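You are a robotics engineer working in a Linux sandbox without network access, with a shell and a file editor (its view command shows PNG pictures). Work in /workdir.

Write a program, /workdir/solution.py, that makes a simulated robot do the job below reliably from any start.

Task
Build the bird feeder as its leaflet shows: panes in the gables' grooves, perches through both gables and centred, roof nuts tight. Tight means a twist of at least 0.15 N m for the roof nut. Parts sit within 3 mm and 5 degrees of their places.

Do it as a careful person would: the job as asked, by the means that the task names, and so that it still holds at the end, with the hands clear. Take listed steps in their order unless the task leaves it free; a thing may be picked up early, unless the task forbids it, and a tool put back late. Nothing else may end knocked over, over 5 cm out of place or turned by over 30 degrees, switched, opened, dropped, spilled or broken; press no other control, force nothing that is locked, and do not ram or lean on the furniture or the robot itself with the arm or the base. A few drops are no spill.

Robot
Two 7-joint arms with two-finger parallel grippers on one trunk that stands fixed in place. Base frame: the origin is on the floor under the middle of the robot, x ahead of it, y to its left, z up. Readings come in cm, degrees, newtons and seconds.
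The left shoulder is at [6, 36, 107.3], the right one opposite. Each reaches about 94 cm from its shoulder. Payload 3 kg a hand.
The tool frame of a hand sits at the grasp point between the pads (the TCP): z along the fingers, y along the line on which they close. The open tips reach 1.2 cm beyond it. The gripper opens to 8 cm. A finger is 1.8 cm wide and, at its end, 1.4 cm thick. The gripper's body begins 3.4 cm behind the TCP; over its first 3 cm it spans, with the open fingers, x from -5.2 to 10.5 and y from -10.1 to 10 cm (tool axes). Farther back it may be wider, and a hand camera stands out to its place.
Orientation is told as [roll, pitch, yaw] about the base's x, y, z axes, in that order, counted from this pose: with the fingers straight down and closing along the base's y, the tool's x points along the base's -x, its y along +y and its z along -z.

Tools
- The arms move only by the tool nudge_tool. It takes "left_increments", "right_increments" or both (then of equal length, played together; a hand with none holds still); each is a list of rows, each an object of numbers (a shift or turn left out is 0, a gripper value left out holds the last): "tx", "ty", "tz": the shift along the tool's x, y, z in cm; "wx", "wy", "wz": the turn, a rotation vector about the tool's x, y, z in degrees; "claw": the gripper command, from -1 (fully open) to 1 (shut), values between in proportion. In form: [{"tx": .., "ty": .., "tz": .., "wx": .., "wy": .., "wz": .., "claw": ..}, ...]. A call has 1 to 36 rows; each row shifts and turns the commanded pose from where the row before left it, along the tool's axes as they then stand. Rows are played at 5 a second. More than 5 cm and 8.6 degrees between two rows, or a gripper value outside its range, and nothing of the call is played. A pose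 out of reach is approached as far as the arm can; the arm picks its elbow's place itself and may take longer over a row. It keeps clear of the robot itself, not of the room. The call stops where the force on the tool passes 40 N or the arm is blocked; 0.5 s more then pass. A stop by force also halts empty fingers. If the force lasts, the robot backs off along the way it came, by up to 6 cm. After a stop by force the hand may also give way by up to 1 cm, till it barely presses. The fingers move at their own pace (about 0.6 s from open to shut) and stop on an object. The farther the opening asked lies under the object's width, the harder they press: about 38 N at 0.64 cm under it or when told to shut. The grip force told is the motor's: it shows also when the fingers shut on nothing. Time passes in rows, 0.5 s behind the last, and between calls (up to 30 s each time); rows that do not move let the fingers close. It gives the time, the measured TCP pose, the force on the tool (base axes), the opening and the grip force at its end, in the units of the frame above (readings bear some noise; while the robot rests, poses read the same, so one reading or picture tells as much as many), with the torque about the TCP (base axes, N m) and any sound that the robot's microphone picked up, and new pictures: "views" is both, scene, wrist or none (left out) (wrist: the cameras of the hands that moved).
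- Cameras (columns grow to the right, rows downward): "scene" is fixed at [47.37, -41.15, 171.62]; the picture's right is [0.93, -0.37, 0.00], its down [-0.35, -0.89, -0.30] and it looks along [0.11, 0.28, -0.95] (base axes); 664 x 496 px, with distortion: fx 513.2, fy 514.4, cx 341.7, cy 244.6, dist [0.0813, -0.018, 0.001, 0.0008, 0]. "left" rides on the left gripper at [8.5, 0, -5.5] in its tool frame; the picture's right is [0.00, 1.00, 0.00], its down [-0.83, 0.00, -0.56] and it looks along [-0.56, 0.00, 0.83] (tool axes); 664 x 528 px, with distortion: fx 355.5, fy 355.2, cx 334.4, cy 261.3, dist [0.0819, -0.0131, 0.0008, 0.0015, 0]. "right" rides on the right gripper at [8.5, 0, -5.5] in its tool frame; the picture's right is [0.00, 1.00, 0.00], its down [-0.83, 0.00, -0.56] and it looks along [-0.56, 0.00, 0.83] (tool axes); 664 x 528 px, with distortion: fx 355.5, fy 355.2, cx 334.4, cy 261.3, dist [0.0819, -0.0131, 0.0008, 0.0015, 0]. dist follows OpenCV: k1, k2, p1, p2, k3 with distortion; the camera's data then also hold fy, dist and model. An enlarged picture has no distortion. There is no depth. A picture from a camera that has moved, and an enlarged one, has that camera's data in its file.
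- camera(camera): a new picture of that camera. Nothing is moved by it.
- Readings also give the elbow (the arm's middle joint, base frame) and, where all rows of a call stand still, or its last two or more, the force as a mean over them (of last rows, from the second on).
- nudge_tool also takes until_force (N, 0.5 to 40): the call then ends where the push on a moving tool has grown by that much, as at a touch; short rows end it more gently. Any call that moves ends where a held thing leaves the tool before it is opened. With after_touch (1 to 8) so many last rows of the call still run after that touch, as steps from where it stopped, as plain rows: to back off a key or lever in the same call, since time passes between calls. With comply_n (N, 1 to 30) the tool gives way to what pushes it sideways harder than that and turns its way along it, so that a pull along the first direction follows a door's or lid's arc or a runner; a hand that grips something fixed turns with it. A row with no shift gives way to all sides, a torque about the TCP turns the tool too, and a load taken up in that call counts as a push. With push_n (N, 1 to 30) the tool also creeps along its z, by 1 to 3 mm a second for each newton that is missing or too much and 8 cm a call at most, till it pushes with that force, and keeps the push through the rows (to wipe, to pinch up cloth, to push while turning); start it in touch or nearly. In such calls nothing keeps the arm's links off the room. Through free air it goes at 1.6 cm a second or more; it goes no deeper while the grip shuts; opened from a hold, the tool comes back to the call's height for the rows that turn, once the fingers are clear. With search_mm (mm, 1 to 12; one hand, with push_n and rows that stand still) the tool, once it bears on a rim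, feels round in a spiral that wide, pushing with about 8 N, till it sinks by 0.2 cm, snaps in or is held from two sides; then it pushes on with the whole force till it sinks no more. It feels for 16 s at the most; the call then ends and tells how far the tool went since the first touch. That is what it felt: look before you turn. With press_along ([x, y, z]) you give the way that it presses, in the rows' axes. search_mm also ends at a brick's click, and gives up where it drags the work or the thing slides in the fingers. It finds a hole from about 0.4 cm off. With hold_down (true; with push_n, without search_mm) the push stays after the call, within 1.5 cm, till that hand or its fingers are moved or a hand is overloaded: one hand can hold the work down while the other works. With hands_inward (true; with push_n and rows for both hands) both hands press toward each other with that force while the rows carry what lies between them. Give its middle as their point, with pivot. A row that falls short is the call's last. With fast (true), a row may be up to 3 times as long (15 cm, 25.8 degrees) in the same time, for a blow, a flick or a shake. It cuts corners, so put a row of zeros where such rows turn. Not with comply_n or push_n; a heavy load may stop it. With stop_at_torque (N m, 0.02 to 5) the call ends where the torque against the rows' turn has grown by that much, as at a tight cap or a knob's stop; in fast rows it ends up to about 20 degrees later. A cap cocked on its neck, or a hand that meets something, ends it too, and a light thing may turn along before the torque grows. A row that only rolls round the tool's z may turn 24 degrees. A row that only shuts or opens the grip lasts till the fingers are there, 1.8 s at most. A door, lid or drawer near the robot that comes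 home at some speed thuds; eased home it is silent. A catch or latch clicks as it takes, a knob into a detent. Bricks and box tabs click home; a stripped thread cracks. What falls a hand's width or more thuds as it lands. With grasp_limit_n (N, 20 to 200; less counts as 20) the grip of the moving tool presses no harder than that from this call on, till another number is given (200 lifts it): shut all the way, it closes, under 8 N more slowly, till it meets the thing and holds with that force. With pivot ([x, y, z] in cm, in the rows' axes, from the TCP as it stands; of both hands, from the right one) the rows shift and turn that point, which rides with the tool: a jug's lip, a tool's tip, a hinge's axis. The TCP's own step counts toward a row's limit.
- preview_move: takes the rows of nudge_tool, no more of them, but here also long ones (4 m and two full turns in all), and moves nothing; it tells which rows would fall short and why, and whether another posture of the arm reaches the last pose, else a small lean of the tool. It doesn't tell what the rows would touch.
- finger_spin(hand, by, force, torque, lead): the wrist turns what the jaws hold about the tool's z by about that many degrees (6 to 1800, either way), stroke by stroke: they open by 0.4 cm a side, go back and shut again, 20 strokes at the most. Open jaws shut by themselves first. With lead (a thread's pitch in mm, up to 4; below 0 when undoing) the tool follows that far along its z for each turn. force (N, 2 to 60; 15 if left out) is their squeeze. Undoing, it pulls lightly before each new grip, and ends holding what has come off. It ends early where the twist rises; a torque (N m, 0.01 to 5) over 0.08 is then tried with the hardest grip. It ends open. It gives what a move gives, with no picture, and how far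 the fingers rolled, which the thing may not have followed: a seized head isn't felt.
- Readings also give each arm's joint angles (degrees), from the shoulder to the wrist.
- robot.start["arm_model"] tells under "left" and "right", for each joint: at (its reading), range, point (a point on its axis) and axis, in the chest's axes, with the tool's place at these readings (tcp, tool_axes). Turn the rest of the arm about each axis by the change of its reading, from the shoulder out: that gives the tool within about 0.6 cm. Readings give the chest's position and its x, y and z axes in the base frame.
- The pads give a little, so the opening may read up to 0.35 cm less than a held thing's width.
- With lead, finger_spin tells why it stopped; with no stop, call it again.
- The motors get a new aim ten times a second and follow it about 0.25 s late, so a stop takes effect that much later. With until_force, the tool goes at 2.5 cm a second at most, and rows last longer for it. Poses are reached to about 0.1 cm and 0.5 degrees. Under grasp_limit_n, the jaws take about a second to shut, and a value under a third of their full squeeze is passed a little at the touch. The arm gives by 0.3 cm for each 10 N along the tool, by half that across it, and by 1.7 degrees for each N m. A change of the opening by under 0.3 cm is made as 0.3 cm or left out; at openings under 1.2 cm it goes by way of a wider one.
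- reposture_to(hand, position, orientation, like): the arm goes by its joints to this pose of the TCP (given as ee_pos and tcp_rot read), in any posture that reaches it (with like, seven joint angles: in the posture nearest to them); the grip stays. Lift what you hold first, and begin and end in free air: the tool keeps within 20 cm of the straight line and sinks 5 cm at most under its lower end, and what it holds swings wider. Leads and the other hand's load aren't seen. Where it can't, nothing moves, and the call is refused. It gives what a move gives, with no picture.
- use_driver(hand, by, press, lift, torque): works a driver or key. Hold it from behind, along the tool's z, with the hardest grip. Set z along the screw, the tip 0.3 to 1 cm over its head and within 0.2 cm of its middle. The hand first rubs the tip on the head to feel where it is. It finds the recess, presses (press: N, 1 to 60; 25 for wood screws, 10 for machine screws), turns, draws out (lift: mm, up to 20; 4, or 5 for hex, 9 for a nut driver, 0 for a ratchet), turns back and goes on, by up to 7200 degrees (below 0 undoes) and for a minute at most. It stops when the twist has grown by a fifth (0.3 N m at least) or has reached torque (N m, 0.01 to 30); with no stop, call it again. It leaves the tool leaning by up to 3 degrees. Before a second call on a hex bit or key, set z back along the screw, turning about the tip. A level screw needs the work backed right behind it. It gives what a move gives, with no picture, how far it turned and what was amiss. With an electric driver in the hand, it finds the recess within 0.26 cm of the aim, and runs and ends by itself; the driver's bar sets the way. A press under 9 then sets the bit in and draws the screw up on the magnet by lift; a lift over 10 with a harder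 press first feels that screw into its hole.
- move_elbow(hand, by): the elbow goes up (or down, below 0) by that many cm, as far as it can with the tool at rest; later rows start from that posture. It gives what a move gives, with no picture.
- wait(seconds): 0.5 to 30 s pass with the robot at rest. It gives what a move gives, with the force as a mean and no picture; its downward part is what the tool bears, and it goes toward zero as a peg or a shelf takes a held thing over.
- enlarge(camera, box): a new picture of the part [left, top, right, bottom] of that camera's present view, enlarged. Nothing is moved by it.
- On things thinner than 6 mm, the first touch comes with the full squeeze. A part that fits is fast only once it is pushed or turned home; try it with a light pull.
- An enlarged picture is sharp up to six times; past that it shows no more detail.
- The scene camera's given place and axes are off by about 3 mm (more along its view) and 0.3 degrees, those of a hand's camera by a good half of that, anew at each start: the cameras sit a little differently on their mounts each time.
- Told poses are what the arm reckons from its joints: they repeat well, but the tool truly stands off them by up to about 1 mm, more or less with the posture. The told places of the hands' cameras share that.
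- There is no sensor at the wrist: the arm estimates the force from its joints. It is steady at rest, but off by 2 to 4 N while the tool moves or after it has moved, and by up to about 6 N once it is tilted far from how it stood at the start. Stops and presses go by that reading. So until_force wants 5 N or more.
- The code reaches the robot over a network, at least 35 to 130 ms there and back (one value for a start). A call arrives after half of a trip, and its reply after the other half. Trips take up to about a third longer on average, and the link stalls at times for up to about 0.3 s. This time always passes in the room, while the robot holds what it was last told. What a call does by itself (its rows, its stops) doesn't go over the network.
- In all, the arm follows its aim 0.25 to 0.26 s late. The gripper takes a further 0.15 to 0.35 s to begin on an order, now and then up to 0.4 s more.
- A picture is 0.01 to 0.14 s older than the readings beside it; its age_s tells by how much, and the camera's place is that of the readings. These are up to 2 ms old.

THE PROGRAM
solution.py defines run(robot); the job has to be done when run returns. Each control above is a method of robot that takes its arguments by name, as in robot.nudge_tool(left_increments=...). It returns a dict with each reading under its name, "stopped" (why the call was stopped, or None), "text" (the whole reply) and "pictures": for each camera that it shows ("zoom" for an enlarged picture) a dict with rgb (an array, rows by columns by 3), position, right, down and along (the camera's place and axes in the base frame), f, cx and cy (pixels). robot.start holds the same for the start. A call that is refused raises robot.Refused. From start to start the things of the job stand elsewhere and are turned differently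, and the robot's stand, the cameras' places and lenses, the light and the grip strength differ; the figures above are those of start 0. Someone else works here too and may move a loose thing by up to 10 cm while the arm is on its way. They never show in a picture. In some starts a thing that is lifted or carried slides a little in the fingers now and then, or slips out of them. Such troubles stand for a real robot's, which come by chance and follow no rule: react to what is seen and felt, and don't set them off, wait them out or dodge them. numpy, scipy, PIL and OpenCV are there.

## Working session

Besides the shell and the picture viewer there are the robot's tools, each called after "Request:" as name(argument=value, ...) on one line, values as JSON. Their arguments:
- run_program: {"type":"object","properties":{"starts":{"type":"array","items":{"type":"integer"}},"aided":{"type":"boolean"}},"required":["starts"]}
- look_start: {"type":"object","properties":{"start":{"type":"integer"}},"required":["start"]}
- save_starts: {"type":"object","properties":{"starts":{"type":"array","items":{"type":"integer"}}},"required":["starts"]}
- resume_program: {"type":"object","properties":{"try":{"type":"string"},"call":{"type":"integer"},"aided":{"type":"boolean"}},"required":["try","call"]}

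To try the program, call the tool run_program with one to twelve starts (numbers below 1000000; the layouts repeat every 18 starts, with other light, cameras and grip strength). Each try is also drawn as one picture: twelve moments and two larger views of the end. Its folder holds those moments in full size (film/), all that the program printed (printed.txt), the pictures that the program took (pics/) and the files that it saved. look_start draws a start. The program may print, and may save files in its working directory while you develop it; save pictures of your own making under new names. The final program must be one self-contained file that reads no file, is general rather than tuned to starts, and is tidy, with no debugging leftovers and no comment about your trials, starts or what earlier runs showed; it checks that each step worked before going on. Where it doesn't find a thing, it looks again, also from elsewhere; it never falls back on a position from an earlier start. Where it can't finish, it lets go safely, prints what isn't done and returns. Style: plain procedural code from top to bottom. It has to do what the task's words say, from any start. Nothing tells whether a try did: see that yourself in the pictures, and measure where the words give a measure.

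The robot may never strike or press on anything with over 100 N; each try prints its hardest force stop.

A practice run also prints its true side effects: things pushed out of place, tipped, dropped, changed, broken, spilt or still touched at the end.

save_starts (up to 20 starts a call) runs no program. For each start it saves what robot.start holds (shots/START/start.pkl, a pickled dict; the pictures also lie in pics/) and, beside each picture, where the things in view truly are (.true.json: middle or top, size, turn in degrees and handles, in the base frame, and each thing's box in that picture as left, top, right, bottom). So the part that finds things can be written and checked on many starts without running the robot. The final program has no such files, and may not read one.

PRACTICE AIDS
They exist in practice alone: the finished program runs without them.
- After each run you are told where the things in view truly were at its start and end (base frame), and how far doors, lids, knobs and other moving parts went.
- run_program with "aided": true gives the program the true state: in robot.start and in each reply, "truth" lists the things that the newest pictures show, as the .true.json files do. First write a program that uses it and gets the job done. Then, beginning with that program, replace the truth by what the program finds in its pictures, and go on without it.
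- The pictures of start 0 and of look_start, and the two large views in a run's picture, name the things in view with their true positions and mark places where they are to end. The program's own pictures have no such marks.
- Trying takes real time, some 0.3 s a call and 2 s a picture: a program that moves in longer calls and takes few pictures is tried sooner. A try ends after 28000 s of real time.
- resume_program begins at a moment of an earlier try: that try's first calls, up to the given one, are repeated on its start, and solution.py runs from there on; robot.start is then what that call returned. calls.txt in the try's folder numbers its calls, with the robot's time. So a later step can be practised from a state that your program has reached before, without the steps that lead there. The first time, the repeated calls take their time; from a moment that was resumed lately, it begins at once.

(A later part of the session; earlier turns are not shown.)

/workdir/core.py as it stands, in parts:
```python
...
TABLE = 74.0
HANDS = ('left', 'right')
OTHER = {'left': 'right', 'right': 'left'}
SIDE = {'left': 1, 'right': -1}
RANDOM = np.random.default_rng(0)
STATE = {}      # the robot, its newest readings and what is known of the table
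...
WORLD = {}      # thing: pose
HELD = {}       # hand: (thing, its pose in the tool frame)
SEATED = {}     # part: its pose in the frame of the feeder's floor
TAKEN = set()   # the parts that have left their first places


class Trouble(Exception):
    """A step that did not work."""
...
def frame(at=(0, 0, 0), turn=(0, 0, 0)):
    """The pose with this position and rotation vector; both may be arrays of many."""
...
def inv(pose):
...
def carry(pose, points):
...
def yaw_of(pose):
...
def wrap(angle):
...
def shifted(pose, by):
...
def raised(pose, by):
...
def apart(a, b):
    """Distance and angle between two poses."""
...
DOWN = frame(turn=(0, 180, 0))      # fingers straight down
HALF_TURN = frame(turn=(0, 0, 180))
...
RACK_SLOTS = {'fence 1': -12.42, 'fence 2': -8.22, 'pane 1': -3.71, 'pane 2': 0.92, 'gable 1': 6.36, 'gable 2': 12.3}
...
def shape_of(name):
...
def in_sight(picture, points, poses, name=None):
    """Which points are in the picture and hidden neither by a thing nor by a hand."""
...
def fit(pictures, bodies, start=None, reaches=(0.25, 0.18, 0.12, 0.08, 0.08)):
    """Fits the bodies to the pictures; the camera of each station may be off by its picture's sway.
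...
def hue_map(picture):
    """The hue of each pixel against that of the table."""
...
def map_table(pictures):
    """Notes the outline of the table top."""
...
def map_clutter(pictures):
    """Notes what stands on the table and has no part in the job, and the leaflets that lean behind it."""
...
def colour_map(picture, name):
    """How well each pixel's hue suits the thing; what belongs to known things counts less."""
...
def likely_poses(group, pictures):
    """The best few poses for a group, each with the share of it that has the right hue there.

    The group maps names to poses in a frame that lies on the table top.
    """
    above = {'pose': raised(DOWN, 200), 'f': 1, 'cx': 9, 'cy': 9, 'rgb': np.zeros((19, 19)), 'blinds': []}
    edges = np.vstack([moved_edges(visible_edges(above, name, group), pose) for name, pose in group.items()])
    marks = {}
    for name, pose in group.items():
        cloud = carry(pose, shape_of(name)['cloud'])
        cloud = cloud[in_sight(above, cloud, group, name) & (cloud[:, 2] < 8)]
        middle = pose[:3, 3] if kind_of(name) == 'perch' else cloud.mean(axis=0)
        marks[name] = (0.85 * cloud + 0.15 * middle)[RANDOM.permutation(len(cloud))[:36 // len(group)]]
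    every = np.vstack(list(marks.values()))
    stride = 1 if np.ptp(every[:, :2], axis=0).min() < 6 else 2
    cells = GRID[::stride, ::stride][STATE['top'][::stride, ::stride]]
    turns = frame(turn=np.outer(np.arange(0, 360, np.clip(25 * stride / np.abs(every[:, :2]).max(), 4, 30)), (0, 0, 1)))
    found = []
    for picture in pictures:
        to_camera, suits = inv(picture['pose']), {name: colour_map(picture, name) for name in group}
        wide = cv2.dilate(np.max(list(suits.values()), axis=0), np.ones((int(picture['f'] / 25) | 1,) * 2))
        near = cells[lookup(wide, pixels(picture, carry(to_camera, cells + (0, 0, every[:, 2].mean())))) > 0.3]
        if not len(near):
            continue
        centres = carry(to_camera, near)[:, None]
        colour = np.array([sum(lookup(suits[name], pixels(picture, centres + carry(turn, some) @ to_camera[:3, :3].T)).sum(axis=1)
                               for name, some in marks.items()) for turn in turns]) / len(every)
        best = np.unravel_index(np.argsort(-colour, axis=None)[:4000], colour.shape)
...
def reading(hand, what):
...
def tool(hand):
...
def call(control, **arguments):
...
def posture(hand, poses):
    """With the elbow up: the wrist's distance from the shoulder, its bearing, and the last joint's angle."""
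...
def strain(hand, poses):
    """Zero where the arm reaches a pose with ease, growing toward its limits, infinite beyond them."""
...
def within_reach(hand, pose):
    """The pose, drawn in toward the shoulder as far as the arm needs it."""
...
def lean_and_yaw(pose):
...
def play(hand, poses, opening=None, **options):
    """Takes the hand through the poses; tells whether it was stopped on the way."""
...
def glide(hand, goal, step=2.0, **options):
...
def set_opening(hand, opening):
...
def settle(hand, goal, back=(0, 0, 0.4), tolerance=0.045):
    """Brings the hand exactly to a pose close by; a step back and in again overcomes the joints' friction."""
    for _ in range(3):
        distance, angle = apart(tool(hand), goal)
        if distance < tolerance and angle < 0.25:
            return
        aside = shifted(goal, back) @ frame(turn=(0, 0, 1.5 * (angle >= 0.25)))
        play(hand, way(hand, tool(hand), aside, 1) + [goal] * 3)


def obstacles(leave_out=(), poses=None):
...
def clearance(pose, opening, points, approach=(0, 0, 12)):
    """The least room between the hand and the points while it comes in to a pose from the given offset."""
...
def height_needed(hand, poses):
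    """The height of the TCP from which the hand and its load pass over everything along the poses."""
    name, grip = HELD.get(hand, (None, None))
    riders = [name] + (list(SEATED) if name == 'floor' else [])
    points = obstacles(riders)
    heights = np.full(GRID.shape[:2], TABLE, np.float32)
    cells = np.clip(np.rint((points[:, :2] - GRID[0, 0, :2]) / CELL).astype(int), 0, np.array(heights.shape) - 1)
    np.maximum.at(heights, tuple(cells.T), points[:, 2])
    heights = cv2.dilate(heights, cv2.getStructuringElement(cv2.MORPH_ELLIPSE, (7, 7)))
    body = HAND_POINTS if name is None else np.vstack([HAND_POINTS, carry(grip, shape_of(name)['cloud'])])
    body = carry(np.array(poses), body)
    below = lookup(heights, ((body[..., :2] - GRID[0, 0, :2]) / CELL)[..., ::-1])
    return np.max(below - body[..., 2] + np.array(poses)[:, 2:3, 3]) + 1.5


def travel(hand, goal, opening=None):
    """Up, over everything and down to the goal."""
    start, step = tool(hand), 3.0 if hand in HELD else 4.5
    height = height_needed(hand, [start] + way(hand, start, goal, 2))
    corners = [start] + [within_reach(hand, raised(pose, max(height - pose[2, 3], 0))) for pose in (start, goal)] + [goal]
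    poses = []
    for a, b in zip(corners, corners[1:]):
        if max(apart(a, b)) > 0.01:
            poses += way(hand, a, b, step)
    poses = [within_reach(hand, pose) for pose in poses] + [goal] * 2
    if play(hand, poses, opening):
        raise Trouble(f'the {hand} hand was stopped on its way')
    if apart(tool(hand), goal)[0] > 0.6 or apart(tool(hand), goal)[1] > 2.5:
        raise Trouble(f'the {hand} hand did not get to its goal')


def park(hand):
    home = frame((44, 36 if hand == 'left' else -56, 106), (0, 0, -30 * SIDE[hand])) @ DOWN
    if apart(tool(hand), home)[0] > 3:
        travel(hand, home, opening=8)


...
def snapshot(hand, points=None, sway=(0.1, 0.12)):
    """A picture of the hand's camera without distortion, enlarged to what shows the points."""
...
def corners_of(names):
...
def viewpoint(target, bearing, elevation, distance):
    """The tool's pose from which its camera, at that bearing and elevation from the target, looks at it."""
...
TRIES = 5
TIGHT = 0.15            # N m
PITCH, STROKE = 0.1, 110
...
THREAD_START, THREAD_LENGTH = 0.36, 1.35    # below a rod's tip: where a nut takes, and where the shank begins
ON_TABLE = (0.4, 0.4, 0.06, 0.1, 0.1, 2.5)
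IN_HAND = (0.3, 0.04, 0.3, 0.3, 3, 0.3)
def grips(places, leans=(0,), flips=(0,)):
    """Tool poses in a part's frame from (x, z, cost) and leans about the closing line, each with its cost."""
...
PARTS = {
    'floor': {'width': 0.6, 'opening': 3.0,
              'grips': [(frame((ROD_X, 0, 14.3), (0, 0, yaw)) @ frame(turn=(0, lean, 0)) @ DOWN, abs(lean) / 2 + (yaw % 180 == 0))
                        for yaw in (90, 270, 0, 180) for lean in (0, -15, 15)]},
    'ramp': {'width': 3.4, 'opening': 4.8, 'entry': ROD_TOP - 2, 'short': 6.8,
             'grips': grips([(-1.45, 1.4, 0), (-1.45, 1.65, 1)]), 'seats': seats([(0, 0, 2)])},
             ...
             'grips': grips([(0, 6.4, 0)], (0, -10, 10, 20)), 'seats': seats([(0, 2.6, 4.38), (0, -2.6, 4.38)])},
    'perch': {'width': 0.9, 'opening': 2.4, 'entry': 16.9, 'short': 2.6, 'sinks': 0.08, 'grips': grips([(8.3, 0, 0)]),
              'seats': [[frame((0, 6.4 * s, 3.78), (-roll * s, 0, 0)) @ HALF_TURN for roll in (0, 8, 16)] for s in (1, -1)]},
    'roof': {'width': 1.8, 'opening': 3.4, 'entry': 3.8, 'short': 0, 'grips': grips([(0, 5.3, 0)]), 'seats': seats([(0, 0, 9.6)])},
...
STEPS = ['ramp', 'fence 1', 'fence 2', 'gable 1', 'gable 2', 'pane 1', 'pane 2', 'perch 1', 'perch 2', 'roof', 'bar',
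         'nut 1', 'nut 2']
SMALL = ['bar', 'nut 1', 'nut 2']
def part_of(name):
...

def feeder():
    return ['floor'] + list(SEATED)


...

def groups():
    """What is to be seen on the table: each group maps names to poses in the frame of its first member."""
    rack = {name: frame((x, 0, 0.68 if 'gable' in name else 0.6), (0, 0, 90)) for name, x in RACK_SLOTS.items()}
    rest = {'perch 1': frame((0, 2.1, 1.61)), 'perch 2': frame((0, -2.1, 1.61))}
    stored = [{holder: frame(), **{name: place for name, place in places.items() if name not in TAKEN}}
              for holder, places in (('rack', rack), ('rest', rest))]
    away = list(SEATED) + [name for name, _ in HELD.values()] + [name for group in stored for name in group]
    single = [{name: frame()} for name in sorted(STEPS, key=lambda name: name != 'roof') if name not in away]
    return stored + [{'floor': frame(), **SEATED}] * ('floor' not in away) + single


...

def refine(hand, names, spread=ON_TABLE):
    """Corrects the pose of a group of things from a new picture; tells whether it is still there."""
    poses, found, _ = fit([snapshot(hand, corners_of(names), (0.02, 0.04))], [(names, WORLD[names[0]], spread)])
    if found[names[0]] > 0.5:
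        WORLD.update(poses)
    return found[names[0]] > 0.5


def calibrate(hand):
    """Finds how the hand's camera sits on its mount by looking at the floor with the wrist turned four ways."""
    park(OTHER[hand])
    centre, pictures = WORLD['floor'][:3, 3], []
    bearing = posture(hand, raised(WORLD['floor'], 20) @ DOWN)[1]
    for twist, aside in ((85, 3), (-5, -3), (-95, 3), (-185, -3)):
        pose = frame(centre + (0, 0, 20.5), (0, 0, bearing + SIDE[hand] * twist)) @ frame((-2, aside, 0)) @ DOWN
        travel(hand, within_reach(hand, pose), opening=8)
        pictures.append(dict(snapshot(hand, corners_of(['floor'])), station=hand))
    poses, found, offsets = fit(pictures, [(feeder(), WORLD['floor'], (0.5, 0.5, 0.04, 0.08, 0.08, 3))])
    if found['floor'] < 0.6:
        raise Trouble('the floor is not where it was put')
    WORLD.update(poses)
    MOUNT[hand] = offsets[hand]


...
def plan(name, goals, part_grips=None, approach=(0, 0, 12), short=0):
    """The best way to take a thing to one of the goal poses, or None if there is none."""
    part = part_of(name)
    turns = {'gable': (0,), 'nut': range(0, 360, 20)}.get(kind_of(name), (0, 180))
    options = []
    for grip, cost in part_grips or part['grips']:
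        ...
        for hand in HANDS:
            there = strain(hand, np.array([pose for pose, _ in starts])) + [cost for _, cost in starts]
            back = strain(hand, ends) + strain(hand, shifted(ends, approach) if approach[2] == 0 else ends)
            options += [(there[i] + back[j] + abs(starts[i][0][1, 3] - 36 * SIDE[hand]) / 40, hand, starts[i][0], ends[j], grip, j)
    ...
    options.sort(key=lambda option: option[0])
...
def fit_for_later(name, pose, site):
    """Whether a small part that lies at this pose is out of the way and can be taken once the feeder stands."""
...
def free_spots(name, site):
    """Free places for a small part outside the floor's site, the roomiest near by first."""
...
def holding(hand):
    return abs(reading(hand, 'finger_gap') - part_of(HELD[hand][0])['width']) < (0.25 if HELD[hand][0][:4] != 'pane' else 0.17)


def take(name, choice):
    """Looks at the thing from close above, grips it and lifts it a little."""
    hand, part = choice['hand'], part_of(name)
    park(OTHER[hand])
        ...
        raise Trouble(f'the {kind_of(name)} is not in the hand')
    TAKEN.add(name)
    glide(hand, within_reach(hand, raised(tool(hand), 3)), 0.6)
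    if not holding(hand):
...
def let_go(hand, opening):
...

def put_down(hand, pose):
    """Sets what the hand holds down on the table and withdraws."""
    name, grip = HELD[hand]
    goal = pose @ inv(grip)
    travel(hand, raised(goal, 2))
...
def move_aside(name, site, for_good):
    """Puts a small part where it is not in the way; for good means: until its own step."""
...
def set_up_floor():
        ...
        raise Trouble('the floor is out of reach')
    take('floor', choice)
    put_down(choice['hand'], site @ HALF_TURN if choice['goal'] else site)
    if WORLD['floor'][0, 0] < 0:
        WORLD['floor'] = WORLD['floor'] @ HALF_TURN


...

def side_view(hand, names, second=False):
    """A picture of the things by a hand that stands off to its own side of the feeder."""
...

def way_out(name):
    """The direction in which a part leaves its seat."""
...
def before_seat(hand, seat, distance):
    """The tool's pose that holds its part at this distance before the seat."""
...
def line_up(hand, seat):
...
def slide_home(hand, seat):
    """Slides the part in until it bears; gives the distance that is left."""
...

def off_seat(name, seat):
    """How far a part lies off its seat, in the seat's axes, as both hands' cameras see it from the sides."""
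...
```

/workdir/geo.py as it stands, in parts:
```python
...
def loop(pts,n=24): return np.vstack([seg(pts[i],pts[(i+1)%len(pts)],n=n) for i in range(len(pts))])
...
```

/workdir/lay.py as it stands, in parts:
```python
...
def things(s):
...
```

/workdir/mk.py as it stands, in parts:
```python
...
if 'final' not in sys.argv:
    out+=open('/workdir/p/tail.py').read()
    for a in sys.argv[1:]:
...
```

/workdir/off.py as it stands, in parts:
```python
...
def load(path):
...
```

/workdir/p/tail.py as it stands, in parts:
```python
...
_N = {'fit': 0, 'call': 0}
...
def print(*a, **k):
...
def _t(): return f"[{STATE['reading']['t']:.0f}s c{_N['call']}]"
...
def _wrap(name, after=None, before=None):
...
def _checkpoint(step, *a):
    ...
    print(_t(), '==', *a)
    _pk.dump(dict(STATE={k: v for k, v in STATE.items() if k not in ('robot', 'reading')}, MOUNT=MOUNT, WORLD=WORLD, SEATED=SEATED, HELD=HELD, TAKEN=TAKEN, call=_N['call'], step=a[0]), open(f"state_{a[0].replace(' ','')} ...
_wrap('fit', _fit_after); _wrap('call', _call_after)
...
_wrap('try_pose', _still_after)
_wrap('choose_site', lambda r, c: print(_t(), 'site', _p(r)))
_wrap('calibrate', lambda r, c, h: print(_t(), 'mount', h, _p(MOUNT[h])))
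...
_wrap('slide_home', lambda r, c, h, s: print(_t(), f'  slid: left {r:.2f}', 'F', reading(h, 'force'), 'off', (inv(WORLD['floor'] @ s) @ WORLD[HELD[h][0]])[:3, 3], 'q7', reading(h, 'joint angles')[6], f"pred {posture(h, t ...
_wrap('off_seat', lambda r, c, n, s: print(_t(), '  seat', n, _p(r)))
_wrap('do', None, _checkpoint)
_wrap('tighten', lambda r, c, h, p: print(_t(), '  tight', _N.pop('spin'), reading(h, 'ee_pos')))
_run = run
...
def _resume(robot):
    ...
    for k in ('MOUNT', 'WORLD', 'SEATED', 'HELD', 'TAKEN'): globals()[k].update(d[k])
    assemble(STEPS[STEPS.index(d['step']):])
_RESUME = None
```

```bash
cd /workdir && cat > t5.py <<'E'
from off import *
import sys
load(sys.argv[1]); name=sys.argv[2]; part=part_of(name)
def who(p,ap,op,leave=()):
    r={n:round(float(clearance(p,op,carry(WORLD[n],shape_of(n)['cloud']),ap)),2) for n in WORLD if n not in leave}
    r['clutter']=round(float(clearance(p,op,STATE['clutter'],ap)),2)
    return {k:v for k,v in r.items() if v<1.2}
print(WORLD['floor'][:3,3],yaw_of(WORLD['floor']))
for grip,c in grips([(8.3,0,0)])+grips([(-8.3,0,0)],(0,-10,10),(180,)):
  print('grip',grip[:3,3],lean_and_yaw(grip))
  for turn in (0,180):
    p=WORLD[name]@frame(turn=(0,0,turn))@grip
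    print('  take',turn,[np.round(posture(h,p),0)[[0,2]] for h in HANDS],who(p,(0,0,12),2.4))
  for s in (1,-1):
   for roll in (0,8,16):
    seat=frame((0, 6.4 * s, 3.78), (-roll * s, 0, 0)) @ HALF_TURN
    e=shifted(WORLD['floor']@seat,part['short']*way_out(name))@grip
    e0=shifted(e,16*way_out(name))
    print('  end',s,roll,[np.round(posture(h,e),0)[[0,2]] for h in HANDS],[np.round(posture(h,e0),0)[[0,2]] for h in HANDS],who(e,way_out(name)*17,2.4,[name]))
E
python t5.py runs/021_start41/state_perch2.pkl 'perch 2'; python lay.py
```

```text
[63.07 -8.05 74.06] -0.02499752727669533
grip [8.3 0.  0. ] (array([ 0., -0.,  0.]), np.float64(0.0))
  take 0 [array([  72., -220.]), array([ 46., -78.])] {'rest': 0.8, 'perch 2': 0.76}
  take 180 [array([ 85., -34.]), array([45., 84.])] {'rest': 0.8, 'perch 2': 0.76}
  end 1 0 [array([  51., -141.]), array([  49., -143.])] [array([  40., -129.]), array([  38., -131.])] {'pane 1': 1.1, 'pane 2': 1.1, 'gable 2': -0.0, 'perch 1': 0.92}
  end 1 8 [array([  50., -156.]), array([  51., -133.])] [array([  39., -157.]), array([  40., -119.])] {'pane 1': 1.1, 'gable 2': 0.3, 'perch 1': 0.9}
  end 1 16 [array([  50., -178.]), array([  53., -127.])] [array([  45., -221.]), array([  43., -114.])] {'gable 2': 0.37, 'perch 1': 0.89}
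  end -1 0 [array([  60., -133.]), array([  43., -155.])] [array([  51., -121.]), array([  30., -144.])] {'pane 1': 1.1, 'pane 2': 1.1, 'gable 2': -0.0}
  end -1 8 [array([  62., -127.]), array([  43., -178.])] [array([  53., -115.]), array([ 37., 126.])] {'pane 2': 1.1, 'gable 2': 0.3}
  end -1 16 [array([  65., -123.]), array([  43., -202.])] [array([  56., -112.]), array([ 36., 113.])] {'gable 2': 0.37}
grip [ 8.3 -0.   0. ] (array([0., 0., 0.]), np.float64(180.0))
  take 0 [array([ 72., -40.]), array([ 46., 102.])] {'gable 2': 0.75, 'rest': 0.8, 'perch 2': 0.76}
  take 180 [array([  85., -214.]), array([ 45., -96.])] {'rest': 0.8, 'perch 2': 0.76, 'clutter': -1.0}
  end 1 0 [array([51., 39.]), array([49., 37.])] [array([40., 51.]), array([38., 49.])] {'pane 1': 1.1, 'pane 2': 1.1, 'gable 2': -0.4, 'perch 1': 0.92}
  end 1 8 [array([50., 24.]), array([51., 47.])] [array([39., 23.]), array([40., 61.])] {'pane 1': 1.1, 'gable 2': 0.23, 'perch 1': 0.9}
  end 1 16 [array([50.,  2.]), array([53., 53.])] [array([ 45., -41.]), array([43., 66.])] {'gable 2': 0.37, 'perch 1': 0.89}
  end -1 0 [array([60., 47.]), array([43., 25.])] [array([51., 59.]), array([30., 36.])] {'pane 1': 1.1, 'pane 2': 1.1, 'gable 2': -0.4}
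  end -1 8 [array([62., 53.]), array([43.,  2.])] [array([53., 65.]), array([ 37., -54.])] {'pane 2': 1.1, 'gable 2': 0.23}
  end -1 16 [array([65., 57.]), array([ 43., -22.])] [array([56., 68.]), array([ 36., -67.])] {'gable 2': 0.37}
grip [ 8.3 -0.   0. ] (array([ 0., 10.,  0.]), np.float64(180.0))
  take 0 [array([ 69., -47.]), array([ 47., 124.])] {'fence 1': 0.53, 'gable 2': -0.12, 'rest': 0.56, 'perch 2': 0.76}
  take 180 [array([  88., -211.]), array([  46., -120.])] {'rest': 0.54, 'perch 2': 0.76, 'clutter': -1.11}
  end 1 0 [array([49., 57.]), array([47., 57.])] [array([40., 90.]), array([39., 98.])] {'gable 2': -0.4, 'perch 1': 0.92, 'floor': 1.15}
  end 1 8 [array([48., 41.]), array([49., 63.])] [array([  50., -180.]), array([39., 85.])] {'gable 2': 0.35, 'perch 1': 0.9, 'floor': 1.14}
  end 1 16 [array([ 53., -38.]), array([51., 66.])] [array([  50., -119.]), array([41., 83.])] {'gable 2': 0.97, 'perch 1': 0.89, 'floor': 1.13}
  end -1 0 [array([58., 61.]), array([41., 56.])] [array([49., 80.]), array([  41., -189.])] {'gable 2': -0.4, 'floor': 1.15}
  end -1 8 [array([60., 64.]), array([ 47., -56.])] [array([52., 80.]), array([  42., -141.])] {'gable 2': 0.32, 'floor': 1.14}
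  end -1 16 [array([62., 65.]), array([ 48., -81.])] [array([54., 79.]), array([  39., -116.])] {'gable 2': 1.0, 'floor': 1.13}
grip [ 8.3 -0.   0. ] (array([ -0., -10.,  -0.]), np.float64(180.0))
  take 0 [array([ 75., -37.]), array([46., 75.])] {'rest': 0.56, 'perch 2': 0.76}
  take 180 [array([  82., -218.]), array([ 45., -69.])] {'rest': 0.56, 'perch 2': 0.76, 'clutter': 0.09}
  end 1 0 [array([54., 31.]), array([52., 28.])] [array([43., 36.]), array([40., 33.])] {'pane 1': -0.29, 'pane 2': -0.29, 'gable 2': -1.32, 'perch 1': 0.92, 'floor': 0.71}
  end 1 8 [array([53., 19.]), array([54., 38.])] [array([42., 18.]), array([42., 46.])] {'pane 1': -0.16, 'pane 2': 0.5, 'gable 2': -1.14, 'perch 1': 0.9, 'floor': 0.89}
  end 1 16 [array([52.,  5.]), array([56., 45.])] [array([42., -5.]), array([45., 54.])] {'pane 1': 0.54, 'pane 2': 1.09, 'gable 2': -0.14, 'perch 1': 0.89, 'floor': 1.1}
  end -1 0 [array([63., 40.]), array([46., 18.])] [array([53., 46.]), array([33., 20.])] {'pane 1': -0.29, 'pane 2': -0.29, 'gable 2': -1.32, 'floor': 0.71}
  end -1 8 [array([65., 46.]), array([46.,  4.])] [array([55., 54.]), array([32., -4.])] {'pane 1': 0.46, 'pane 2': -0.16, 'gable 2': -1.14, 'floor': 0.89}
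  end -1 16 [array([67., 51.]), array([ 45., -12.])] [array([58., 60.]), array([ 33., -26.])] {'pane 1': 1.09, 'pane 2': 0.46, 'gable 2': -0.19, 'floor': 1.1}
```

View /workdir/pics/lay.png

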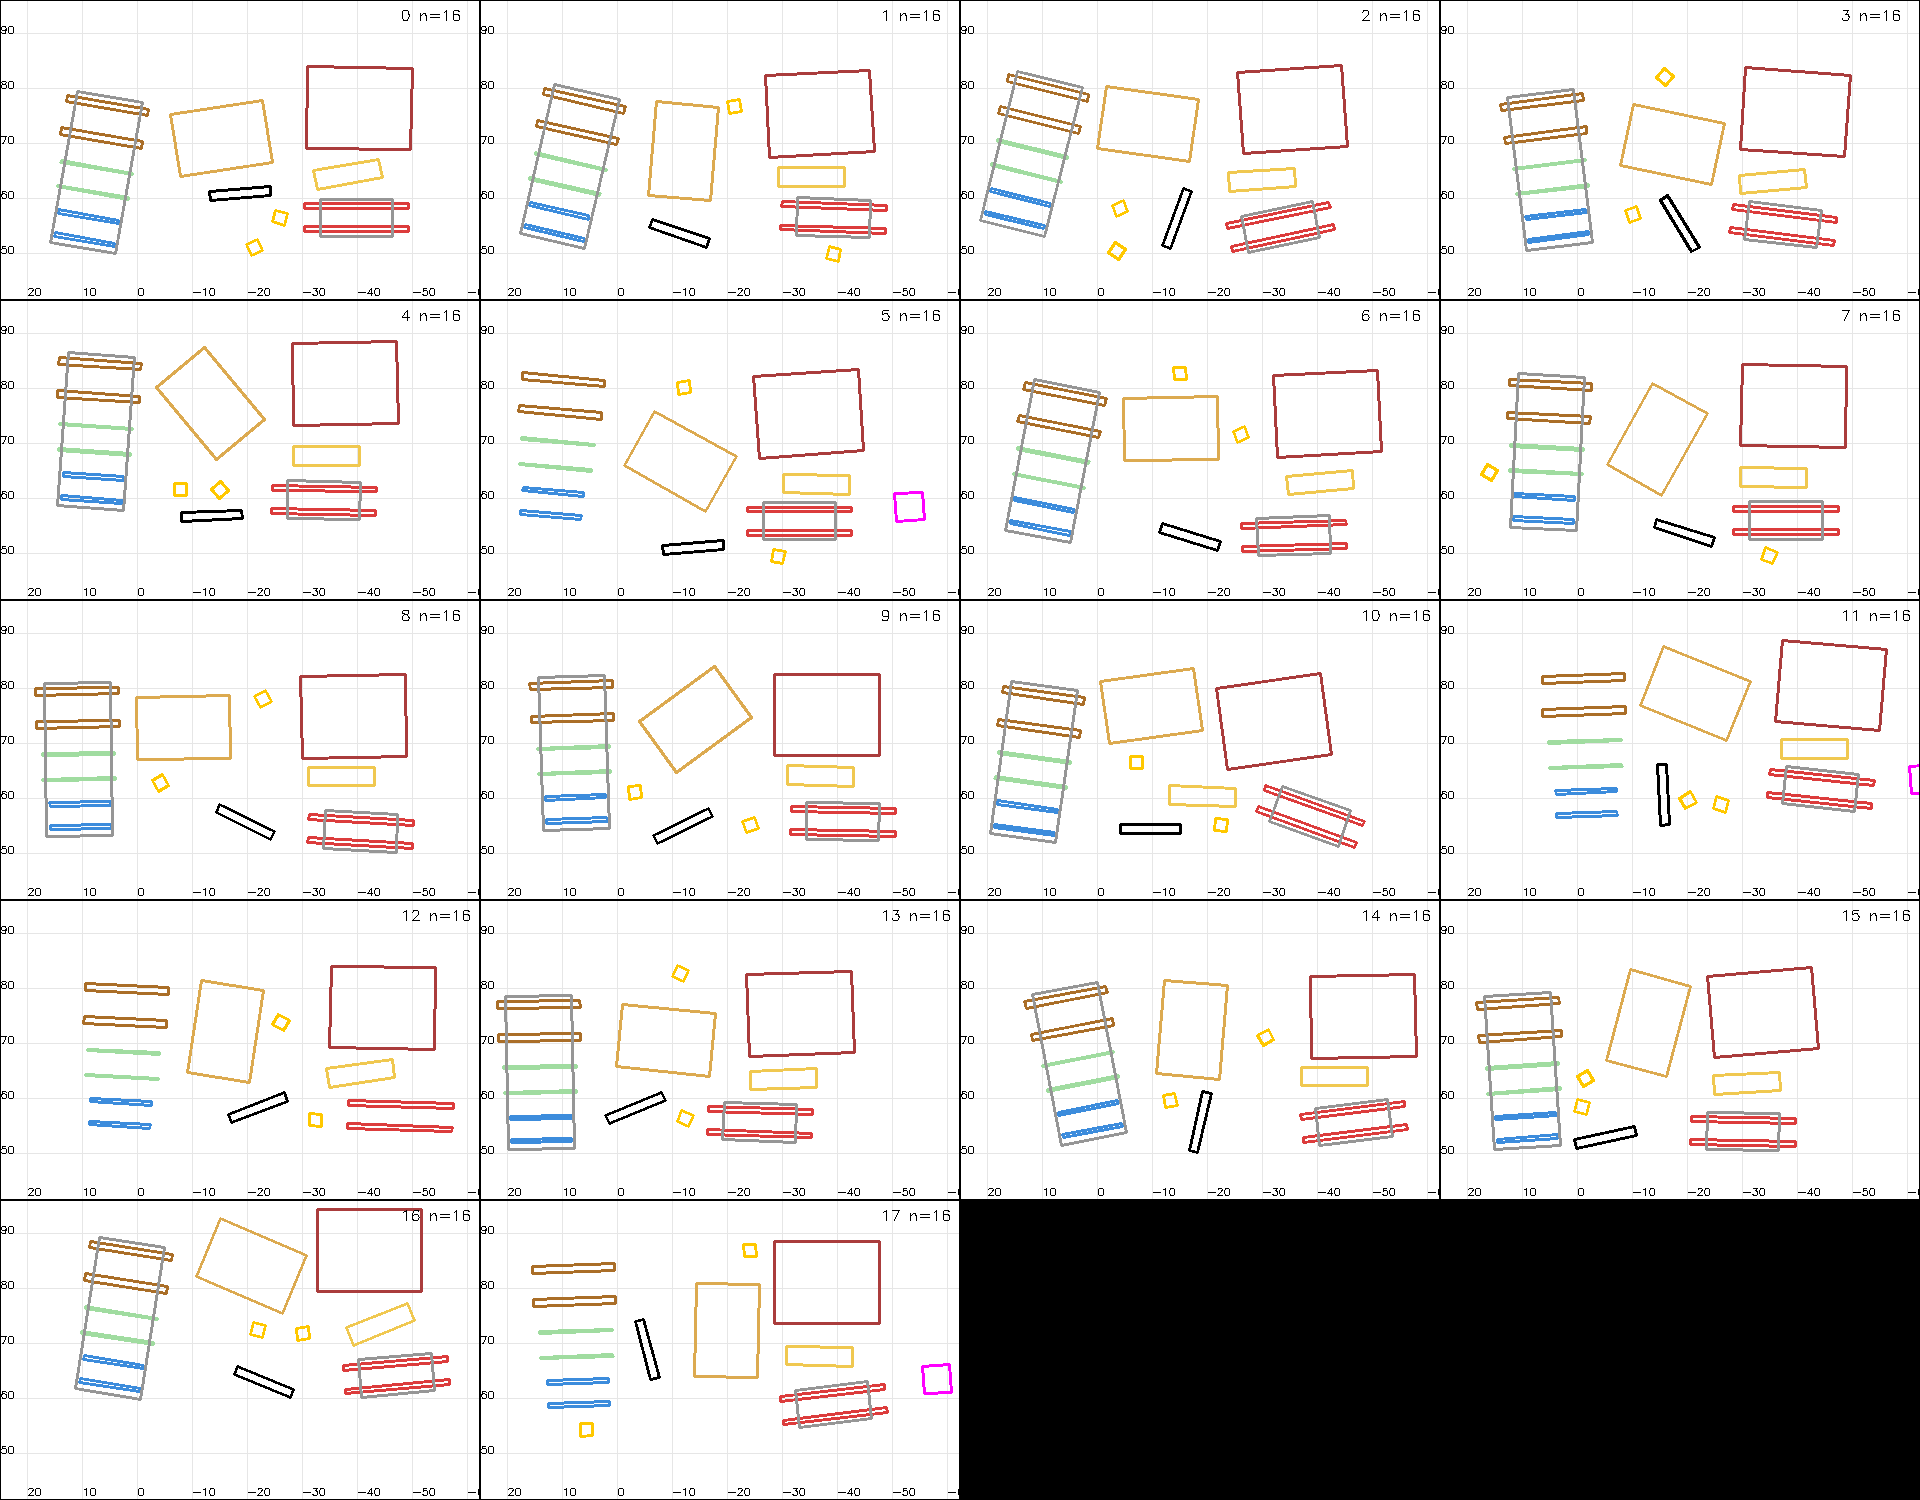

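```bash
cd /workdir && cp -r p src/p_0110 && python - <<'E'
import re
def sub(path, old, new, count=1):
    s=open(path).read(); assert s.count(old)>=1, old; open(path,'w').write(s.replace(old,new,count))
G,V,M,J=('p/10_geometry.py','p/20_vision.py','p/30_motion.py','p/40_job.py')
sub(G,"TAKEN = set()   # the parts that have left their first places\n","STORED = {}     # part that rides on a thing but is not seated: (that thing, its pose in that thing's frame)\n")
sub(V,"""        middle = pose[:3, 3] if kind_of(name) == 'perch' else cloud.mean(axis=0)
        marks[name] = (0.85 * cloud + 0.15 * middle)[RANDOM.permutation(len(cloud))[:36 // len(group)]]
""","""        if len(cloud) > 5:
            middle = pose[:3, 3] if kind_of(name) == 'perch' else cloud.mean(axis=0)
            marks[name] = (0.85 * cloud + 0.15 * middle)[RANDOM.permutation(len(cloud))[:max(36 // len(group), 6)]]
""")
sub(V,"cloud = cloud[in_sight(above, cloud, group, name) & (cloud[:, 2] < 8)]","cloud = cloud[in_sight(above, cloud, group, name) & (cloud[:, 2] < (8 if len(group) == 1 else 16))]")
sub(V,"{name: colour_map(picture, name) for name in group}","{name: colour_map(picture, name) for name in marks}")
sub(M,'''def travel(hand, goal, opening=None):
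    """Up, over everything and down to the goal."""''','''def travel(hand, goal, opening=None, exactly=True):
    """Up, over everything and down to the goal."""''')
sub(M,"    if apart(tool(hand), goal)[0] > 0.6 or apart(tool(hand), goal)[1] > 2.5:\n","    distance, angle = apart(tool(hand), goal)\n    if exactly and (distance > 0.6 or angle > 2.5):\n")
sub(M,"travel(hand, home, opening=8)","travel(hand, home, opening=8, exactly=False)")
s=open(J).read()
a=s.index("def groups():"); b=s.index("def refine(")
s=s[:a]+'''def first_places():
    """The parts that come in the rack and on the rest, each with its holder and its pose there."""
    places = {name: ('rack', frame((x, 0, 0.68 if 'gable' in name else 0.6), (0, 0, 90))) for name, x in RACK_SLOTS.items()}
    return {**places, 'perch 1': ('rest', frame((0, 2.1, 1.61))), 'perch 2': ('rest', frame((0, -2.1, 1.61)))}


def riders(holder):
    """The parts that stand in or on a thing, with their poses in its frame."""
    stored = {name: place for name, (other, place) in STORED.items() if other == holder}
    return {**SEATED, **stored} if holder == 'floor' else stored


def groups():
    """What is to be seen on the table: each group maps names to poses in a frame on the table top."""
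    names = ['rack', 'rest', 'floor'] + sorted(STEPS, key=lambda name: name != 'roof')
    away = list(SEATED) + list(STORED) + [name for name, _ in HELD.values()]
    return [{name: frame((0, 0, 0.45 * (kind_of(name) == 'perch'))), **riders(name)} for name in names if name not in away]


def overview(places):
    """Pictures of the table from high above, one for each (hand, x, y)."""
    pictures = []
    for hand, x, y in places:
        if abs(reading(OTHER[hand], 'ee_pos')[1] - y) < 38:
            park(OTHER[hand])
        travel(hand, frame((x, y, 114), (0, 12, 0)) @ DOWN, opening=8, exactly=False)
        pictures.append(snapshot(hand))
        pictures[-1]['hue'] = hue_map(pictures[-1])
    return pictures


def try_pose(group, pose, pictures):
    """Fits a group near a pose; gives the share of its edges that was found and the poses of all things."""
    start = {**WORLD, **{name: pose @ place for name, place in group.items()}}
    poses, found, _ = fit(pictures, [(list(group), pose, (0.5, 0.5, 0.03, 0.05, 0.05, 3))], start)
    return np.mean(sorted(found.values())[-6:]), poses


def still_there(group, pictures):
    """Whether the pictures show a group where it was last seen; its poses are brought up to date."""
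    last = WORLD.get(next(iter(group)))
    if last is None or abs(last[2, 3] - TABLE) > 1:
        return False
    share, poses = try_pose(group, frame((*last[:2, 3], TABLE), (0, 0, yaw_of(last))), pictures)
    if share > 0.52:
        WORLD.update(poses)
    return share > 0.52


def back_in_holder(name, pictures):
    """Whether a part that slipped from the fingers stands somewhere along its own slot again."""
    holder, place = first_places()[name]
    tries = [fit(pictures, [([name], pose, (0.6, 0.05, 0.05, 0.5, 0.3, 0.5))], {**WORLD, name: pose})
             for pose in WORLD[holder] @ place @ frame(np.outer(np.arange(-4, 4.1), (1, 0, 0)))]
    poses, found, _ = max(tries, key=lambda result: result[1][name])
    if found[name] > 0.6:
        WORLD[name] = poses[name]
        STORED[name] = holder, inv(WORLD[holder]) @ poses[name]
    return found[name] > 0.6


def find(group, pictures):
    """Looks for a group all over the table and notes its poses; tells whether it was found."""
    last = {name: WORLD.pop(name) for name in group if name in WORLD}
    name = next(iter(group))
    if name in first_places() and back_in_holder(name, pictures):
        return True
    best, result = 0, None
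    for colour, pose in likely_poses(group, pictures):
        if colour > 0.25 and all(apart(pose, other)[0] > 1.5 for other in WORLD.values()):
            share, poses = try_pose(group, pose, pictures)
            if share > 0.52 and share * (0.5 + colour) > best:
                best, result = share * (0.5 + colour), poses
    WORLD.update(result or last)
    return result is not None


OVERVIEWS = [[('left', 60, 8), ('right', 60, -36)], [('right', 64, -16)], [('left', 52, -4), ('right', 66, -46)]]


def survey():
    """Checks that everything lies where it was last seen, and looks for what does not."""
    missing, seen = [group for group in groups() if not HELD or 'floor' in group], []
    for places in OVERVIEWS:
        if missing:
            pictures = overview(places)
            seen += pictures
            if 'top' not in STATE:
                map_table(pictures)
            missing = [group for group in missing if not still_there(group, pictures)]
            missing = [group for group in missing if not find(group, pictures)]
            missing = [group for group in missing if list(group) not in (['rack'], ['rest'])]
    if missing:
        raise Trouble('not found: ' + ', '.join(next(iter(group)) for group in missing))
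    if not HELD:
        map_clutter(seen)


'''+s[b:]
open(J,'w').write(s)
sub(J,"[(feeder(), WORLD['floor'], (0.5, 0.5, 0.04, 0.08, 0.08, 3))])","[(feeder(), WORLD['floor'], (0.5, 0.5, 0.04, 0.08, 0.08, 3))],\n                                reaches=(0.7, 0.5, 0.35, 0.25, 0.18, 0.12, 0.08, 0.08))")
sub(J,"""'sinks': 0.08, 'grips': grips([(8.3, 0, 0)]),""","""'sinks': 0.08,
              'grips': grips([(8.3, 0, 0)]) + grips([(-8.3, 0, 0)], flips=(180,)),""")
sub(J,"for roll in (0, 8, 16)]","for roll in (4, 8, 14)]")
sub(J,"if approach[2] == 0 else ends)","if approach[2] < 1 else ends)")
sub(J,"""    return abs(reading(hand, 'finger_gap') - part_of(HELD[hand][0])['width']) < (0.25 if HELD[hand][0][:4] != 'pane' else 0.17)
""","""    width = part_of(HELD[hand][0])['width']
    return abs(reading(hand, 'finger_gap') - width) < min(0.25, 0.57 * width)
""")
sub(J,"    TAKEN.add(name)\n","    STORED.pop(name, None)\n")
sub(J,"""def feeder():
    return ['floor'] + list(SEATED)
""","""def feeder():
    return ['floor'] + list(riders('floor'))
""")
sub(M,"""    riders = [name] + (list(SEATED) if name == 'floor' else [])
    points = obstacles(riders)
""","""    points = obstacles(feeder() if name == 'floor' else [name])
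""")
sub(J,"""                    take(name, choice)
                    return put_down(choice['hand'], goals[choice['goal']])
""","""                    STATE['errand'] = put_down, choice['hand'], goals[choice['goal']]
                    take(name, choice)
                    return finish_errand()
""")
sub(J,"""    take('floor', choice)
    put_down(choice['hand'], site @ HALF_TURN if choice['goal'] else site)
    if WORLD['floor'][0, 0] < 0:
        WORLD['floor'] = WORLD['floor'] @ HALF_TURN
""","""    if apart(WORLD['floor'], site)[0] > 1.5 or abs(wrap(2 * yaw_of(inv(site) @ WORLD['floor']))) > 10:
        STATE['errand'] = put_down, choice['hand'], site @ HALF_TURN if choice['goal'] else site
        take('floor', choice)
        finish_errand()
    if WORLD['floor'][0, 0] < 0:
        WORLD['floor'] = WORLD['floor'] @ HALF_TURN
""")
sub(J,'''def put_down(hand, pose):
    """Sets what the hand holds down on the table and withdraws."""
    name, grip = HELD[hand]
''','''def finish_errand():
    """Does with the held thing what it was taken for."""
    action, hand, goal = STATE['errand']
    park(OTHER[hand])
    action(hand, goal)


def put_down(hand, pose):
    """Sets what the hand holds down on the table and withdraws."""
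    name, grip = HELD[hand]
''')
s=open(J).read()
a=s.index("def side_view("); b=s.index("def way_out(")
s=s[:a]+'''def side_view(hand, names, steep=False):
    """A picture of the things by a hand that stands off to its own side of the feeder."""
    points = corners_of(names)
    bearing, elevation, distance = (120, 55, 48) if steep else (95, 30, 42)
    pose = viewpoint((points.min(axis=0) + points.max(axis=0)) / 2, SIDE[hand] * bearing, elevation, distance)
    if apart(tool(hand), pose)[0] > 4:
        travel(hand, pose, opening=8, exactly=False)
    return snapshot(hand, points)


def measure(hand):
    """Measures the held part and the feeder against each other."""
    name = HELD[hand][0]
    pictures = [snapshot(hand, corners_of([name] + feeder()), (0.02, 0.04))]
    for steep in (True, False) if kind_of(name) in ('perch', 'roof') else (False,):
        pictures.append(side_view(OTHER[hand], [name] + feeder(), steep))
    poses, found, _ = fit(pictures, [([name], tool(hand), IN_HAND), (feeder(), WORLD['floor'], ON_TABLE)])
    if min(found[name], found['floor']) < 0.45:
        raise Trouble(f'the {kind_of(name)} and the feeder are not where they should be')
    WORLD.update(poses)
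    HELD[hand] = name, inv(tool(hand)) @ poses[name]


'''+s[b:]
a=s.index("def off_seat(")
s=s[:a]+'''def off_seat(name):
    """How far a part lies off its seat, in the seat's axes, as both hands' cameras see it from the sides."""
    pictures = [side_view(hand, feeder()) for hand in sorted(HANDS, key=lambda h: reading(h, 'ee_pos')[2])]
    others = [other for other in feeder() if other != name]
    WORLD.update(fit(pictures, [(feeder(), WORLD['floor'], (0.5, 0.5, 0.06, 0.1, 0.1, 6))])[0])
    spread = (0.6, 0.05, 0.05, 0.1, 0.3, 0.3) if kind_of(name) == 'perch' else (0.15, 0.05, 0.3, 1, 1, 0.5)
    poses, found, _ = fit(pictures, [([name], WORLD[name], spread), (others, WORLD['floor'], np.divide(ON_TABLE, 4))])
    if min(found[name], found['floor']) < 0.35:
        raise Trouble(f'the {kind_of(name)} is not seen in its seat')
    return inv(poses['floor'] @ SEATED[name]) @ poses[name]


def centre_perch(hand, name, behind):
    """Pushes the end of a perch that lies in both gables with the shut fingertips."""
    push = WORLD['floor'] @ SEATED[name] @ frame((10.54, 0, 0.54), (0, 8, 0)) @ DOWN @ STATE['perch turn']
    out = way_out(name)
    if apart(tool(hand), push)[0] > 8:
        travel(hand, shifted(push, (behind + 2) * out), opening=0)
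    glide(hand, shifted(push, (behind + 0.6) * out), 0.8)
    set_opening(hand, 0)
    play(hand, [shifted(push, d * out) for d in np.linspace(behind + 0.4, 0, 16)] + [push], until_force=9)
    glide(hand, shifted(push, 3 * out), 0.8)


def roll(hand, angle, sink=0.0, **options):
    """Turns the hand about its fingers, clockwise as seen from above; tells whether it was stopped."""
    count = int(abs(angle) / (8 if sink else 22)) + 1
    rows = [{'wz': float(angle / count), 'tz': sink / count}] * count
    return bool(call('nudge_tool', **{f'{hand}_increments': rows}, **options)['stopped'])


def grip_anew(hand, pose):
    """Opens the fingers a little, turns back to the pose and shuts them on the nut again."""
    let_go(hand, 3.0)
    roll(hand, wrap(lean_and_yaw(tool(hand))[1] - lean_and_yaw(pose)[1]))
    play(hand, [pose] * 2)
    set_opening(hand, 0)
    if abs(reading(hand, 'finger_gap') - PARTS['nut']['width']) > 0.25:
        raise Trouble('the nut is not on its rod')


def upright(pose):
    return frame(pose[:3, 3], (0, 0, lean_and_yaw(pose)[1])) @ DOWN


def screw_on(hand, seat):
    """Runs the nut down most of its thread in strokes that keep the fingers off the hanger's loop."""
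    play(hand, [before_seat(hand, seat, -depth) for depth in np.arange(0.28, 0.56, 0.04)], until_force=5)
    top = upright(before_seat(hand, seat, -THREAD_START))
    for stroke in range(16):
        if stroke:
            grip_anew(hand, raised(top, -PITCH * stroke * STROKE / 360))
        roll(hand, STROKE, stop_at_torque=0.45)


def tighten(name):
    """Turns a nut until trial twists keep meeting more than the tight torque; pressing down holds the feeder."""
    place = SEATED[name] @ PARTS['nut']['grips'][0][0]
    hand = min(HANDS, key=lambda h: posture(h, WORLD['floor'] @ place)[0])
    if apart(tool(hand), WORLD['floor'] @ place)[0] > 6:
        park(OTHER[hand])
        travel(hand, raised(WORLD['floor'] @ place, 5), opening=PARTS['nut']['opening'])
    if not refine(hand, feeder()):
        raise Trouble('the feeder is not where it was')
    pose, tight = upright(WORLD['floor'] @ place), 0
    if glide(hand, pose, 0.8, until_force=9):
        raise Trouble('the hand met something on its way to the nut')
    for _ in range(36):
        grip_anew(hand, pose)
        play(hand, [raised(pose, -0.2)])
        tight = tight + 1 if roll(hand, 10, 0.01, stop_at_torque=TIGHT + 0.02) else max(tight - 2, 0)
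        roll(hand, 60, 0.25, stop_at_torque=0.45)
        if tight == 4:
            break
    let_go(hand, PARTS['nut']['opening'])
    glide(hand, raised(tool(hand), 5), 1.5)
    if tight < 4:
        raise Trouble('the nut does not get tight')


def insert(hand, seat):
    """Brings the held part into its seat and lets go of it."""
    name = HELD[hand][0]
    part = part_of(name)
    for _ in range(4):
        line_up(hand, seat)
        left = slide_home(hand, seat)
        if not holding(hand):
            raise Trouble(f'the {kind_of(name)} slipped out of the hand')
        if left < 0.17:
            break
        glide(hand, before_seat(hand, seat, part['entry'] + 1.2), 0.8)
    else:
        raise Trouble(f'the {kind_of(name)} does not go in')
    if kind_of(name) == 'nut':
        screw_on(hand, seat)
    let_go(hand, part['opening'])
    SEATED[name] = raised(seat, -part.get('sinks', 0))
    WORLD[name] = WORLD['floor'] @ SEATED[name]
    if kind_of(name) == 'perch':
        STATE['perch turn'] = HALF_TURN if tool(hand)[0, 0] < 0 else frame()
        glide(hand, shifted(tool(hand), 2.8 * way_out(name)), 0.8)
        centre_perch(hand, name, part['short'])
    else:
        glide(hand, within_reach(hand, raised(tool(hand), max(TABLE + 21 - reading(hand, 'ee_pos')[2], 4))), 1.5)


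def fetch(name):
    """Takes a part with a grip that suits one of its free seats, and brings it there."""
    part = part_of(name)
    free = [seat for variants in part['seats'] for seat in variants
            if all(apart(seat, other)[0] > 2 or kind_of(taken) != kind_of(name) for taken, other in SEATED.items())]
    choice = plan(name, [WORLD['floor'] @ seat for seat in free], approach=way_out(name) * max(part['entry'], 12), short=part['short'])
    if not choice:
        raise Trouble(f'the {kind_of(name)} cannot be reached')
    STATE['errand'] = insert, choice['hand'], free[choice['goal']]
    take(name, choice)
    finish_errand()


def check_seat(name):
    """Looks whether a part sits in its place; a perch that does not is pushed on, another part is to be taken out."""
    offset = off_seat(name)
    distance, angle = apart(frame(), offset)
    if distance < 0.25 and (angle < 4 or kind_of(name) in ('perch', 'nut')):
        return
    if kind_of(name) == 'perch':
        park(OTHER[STATE['errand'][1]])
        centre_perch(STATE['errand'][1], name, max(offset[0, 3], 0))
    elif kind_of(name) != 'nut':
        STORED[name] = 'floor', SEATED.pop(name) @ offset
    raise Trouble(f'the {kind_of(name)} is {distance * 10:.0f} mm and {angle:.0f} degrees off its place')


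def install(name):
    if name not in SEATED:
        for small in SMALL if 'ramp' in SEATED else ():
            if small not in feeder() + [name] and not fit_for_later(small, WORLD[small], WORLD['floor']):
                move_aside(small, WORLD['floor'], True)
        fetch(name)
    if kind_of(name) == 'nut':
        tighten(name)
    check_seat(name)


def recover():
    """Opens the hands that hold nothing, or nothing any more."""
    for hand in HANDS:
        if hand in HELD and not holding(hand):
            WORLD.pop(HELD.pop(hand)[0])
        if hand not in HELD and reading(hand, 'finger_gap') < 7:
            set_opening(hand, min(reading(hand, 'finger_gap') + 1.2, 8))


def do(step, *arguments):
    """Does a step after a look over the table; after trouble it looks again and tries once more."""
    for tries_left in range(TRIES - 1, -1, -1):
        try:
            survey()
            if HELD:
                finish_errand()
            return step(*arguments)
        except (Trouble, STATE['robot'].Refused) as trouble:
            print(f'{trouble}' + '; trying again' * bool(tries_left))
            recover()
    raise Trouble('giving up')


def calibrate_both():
    for hand in HANDS:
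        calibrate(hand)


def withdraw():
    """Puts down what is still in a hand, in its holder or on a free spot, and takes both hands away."""
    for hand, (name, _) in list(HELD.items()):
        try:
            if name in first_places():
                holder, place = first_places()[name]
                spots = [WORLD[holder] @ place]
            else:
                spots = free_spots(name, WORLD['floor'])[:200]
            poses = [spot @ turn for spot in spots for turn in (frame(), HALF_TURN)]
            put_down(hand, min(poses, key=lambda pose: strain(hand, pose @ inv(HELD[hand][1]))))
        except (Trouble, STATE['robot'].Refused) as trouble:
            print(trouble)
    for hand in HANDS:
        park(hand)


def assemble(steps):
    for name in steps:
        do(install, name)


def run(robot):
    STATE.update(robot=robot, reading=dict(robot.start))
    STATE['clutter'] = np.array([(x, y, 91) for x in range(46, 92, 2) for y in range(-70, 30, 2)])
    STORED.update(first_places())
    try:
        do(set_up_floor)
        do(calibrate_both)
        assemble(STEPS)
    except Trouble:
        print('Not done:', ', '.join(name for name in STEPS if name not in SEATED))
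    withdraw()
'''
open(J,'w').write(s)
T='p/tail.py'
s=open(T).read().replace("TAKEN=TAKEN","STORED=STORED").replace("'TAKEN'","'STORED'")
s=s.replace("_wrap('off_seat', lambda r, c, n, s:","_wrap('off_seat', lambda r, c, n:").replace("_wrap('tighten', lambda r, c, h, p: print(_t(), '  tight', _N.pop('spin'), reading(h, 'ee_pos')))","_wrap('tighten', lambda r, c, n: print(_t(), '  tight', _N.pop('spin')))")
s=s.replace("    assemble(STEPS[STEPS.index(d['step']):])\n","    try: assemble(STEPS[STEPS.index(d['step']):])\n    finally: withdraw()\n")
s=s.replace("_wrap('choose_site'","_wrap('likely_poses', lambda r, c, g, p: print(_t(), '  cand', next(iter(g)), [(round(float(k), 2), q[:2, 3]) for k, q in r]))\n_wrap('choose_site'")
open(T,'w').write(s)
s=open('off.py').read().replace("'TAKEN'","'STORED'");open('off.py','w').write(s)
E
python mk.py && python t5.py runs/021_start41/state_perch2.pkl 'perch 2' >/dev/null; python -m pyflakes core.py 2>&1 | head
```

```text
1395 lines
python3.13: No module named pyflakes
```

```bash
cd /workdir && cat > ed.py <<'E'
G,V,M,J,T=('p/10_geometry.py','p/20_vision.py','p/30_motion.py','p/40_job.py','p/tail.py')
def sub(path, old, new, count=1):
    s=open(path).read(); assert s.count(old)>=1, old; open(path,'w').write(s.replace(old,new,count))
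def between(path, a, b, new):
    s=open(path).read(); i=s.index(a); j=s.index(b,i) if b else len(s); open(path,'w').write(s[:i]+new+s[j:])
E
python - <<'E'
from ed import *
sub(J,"""    if apart(tool(hand), WORLD['floor'] @ place)[0] > 6:
        park(OTHER[hand])
        travel(hand, raised(WORLD['floor'] @ place, 5), opening=PARTS['nut']['opening'])
""","""    park(OTHER[hand])
    travel(hand, raised(WORLD['floor'] @ place, 5), opening=PARTS['nut']['opening'])
""")
E
python mk.py
```

```text
1394 lines
```

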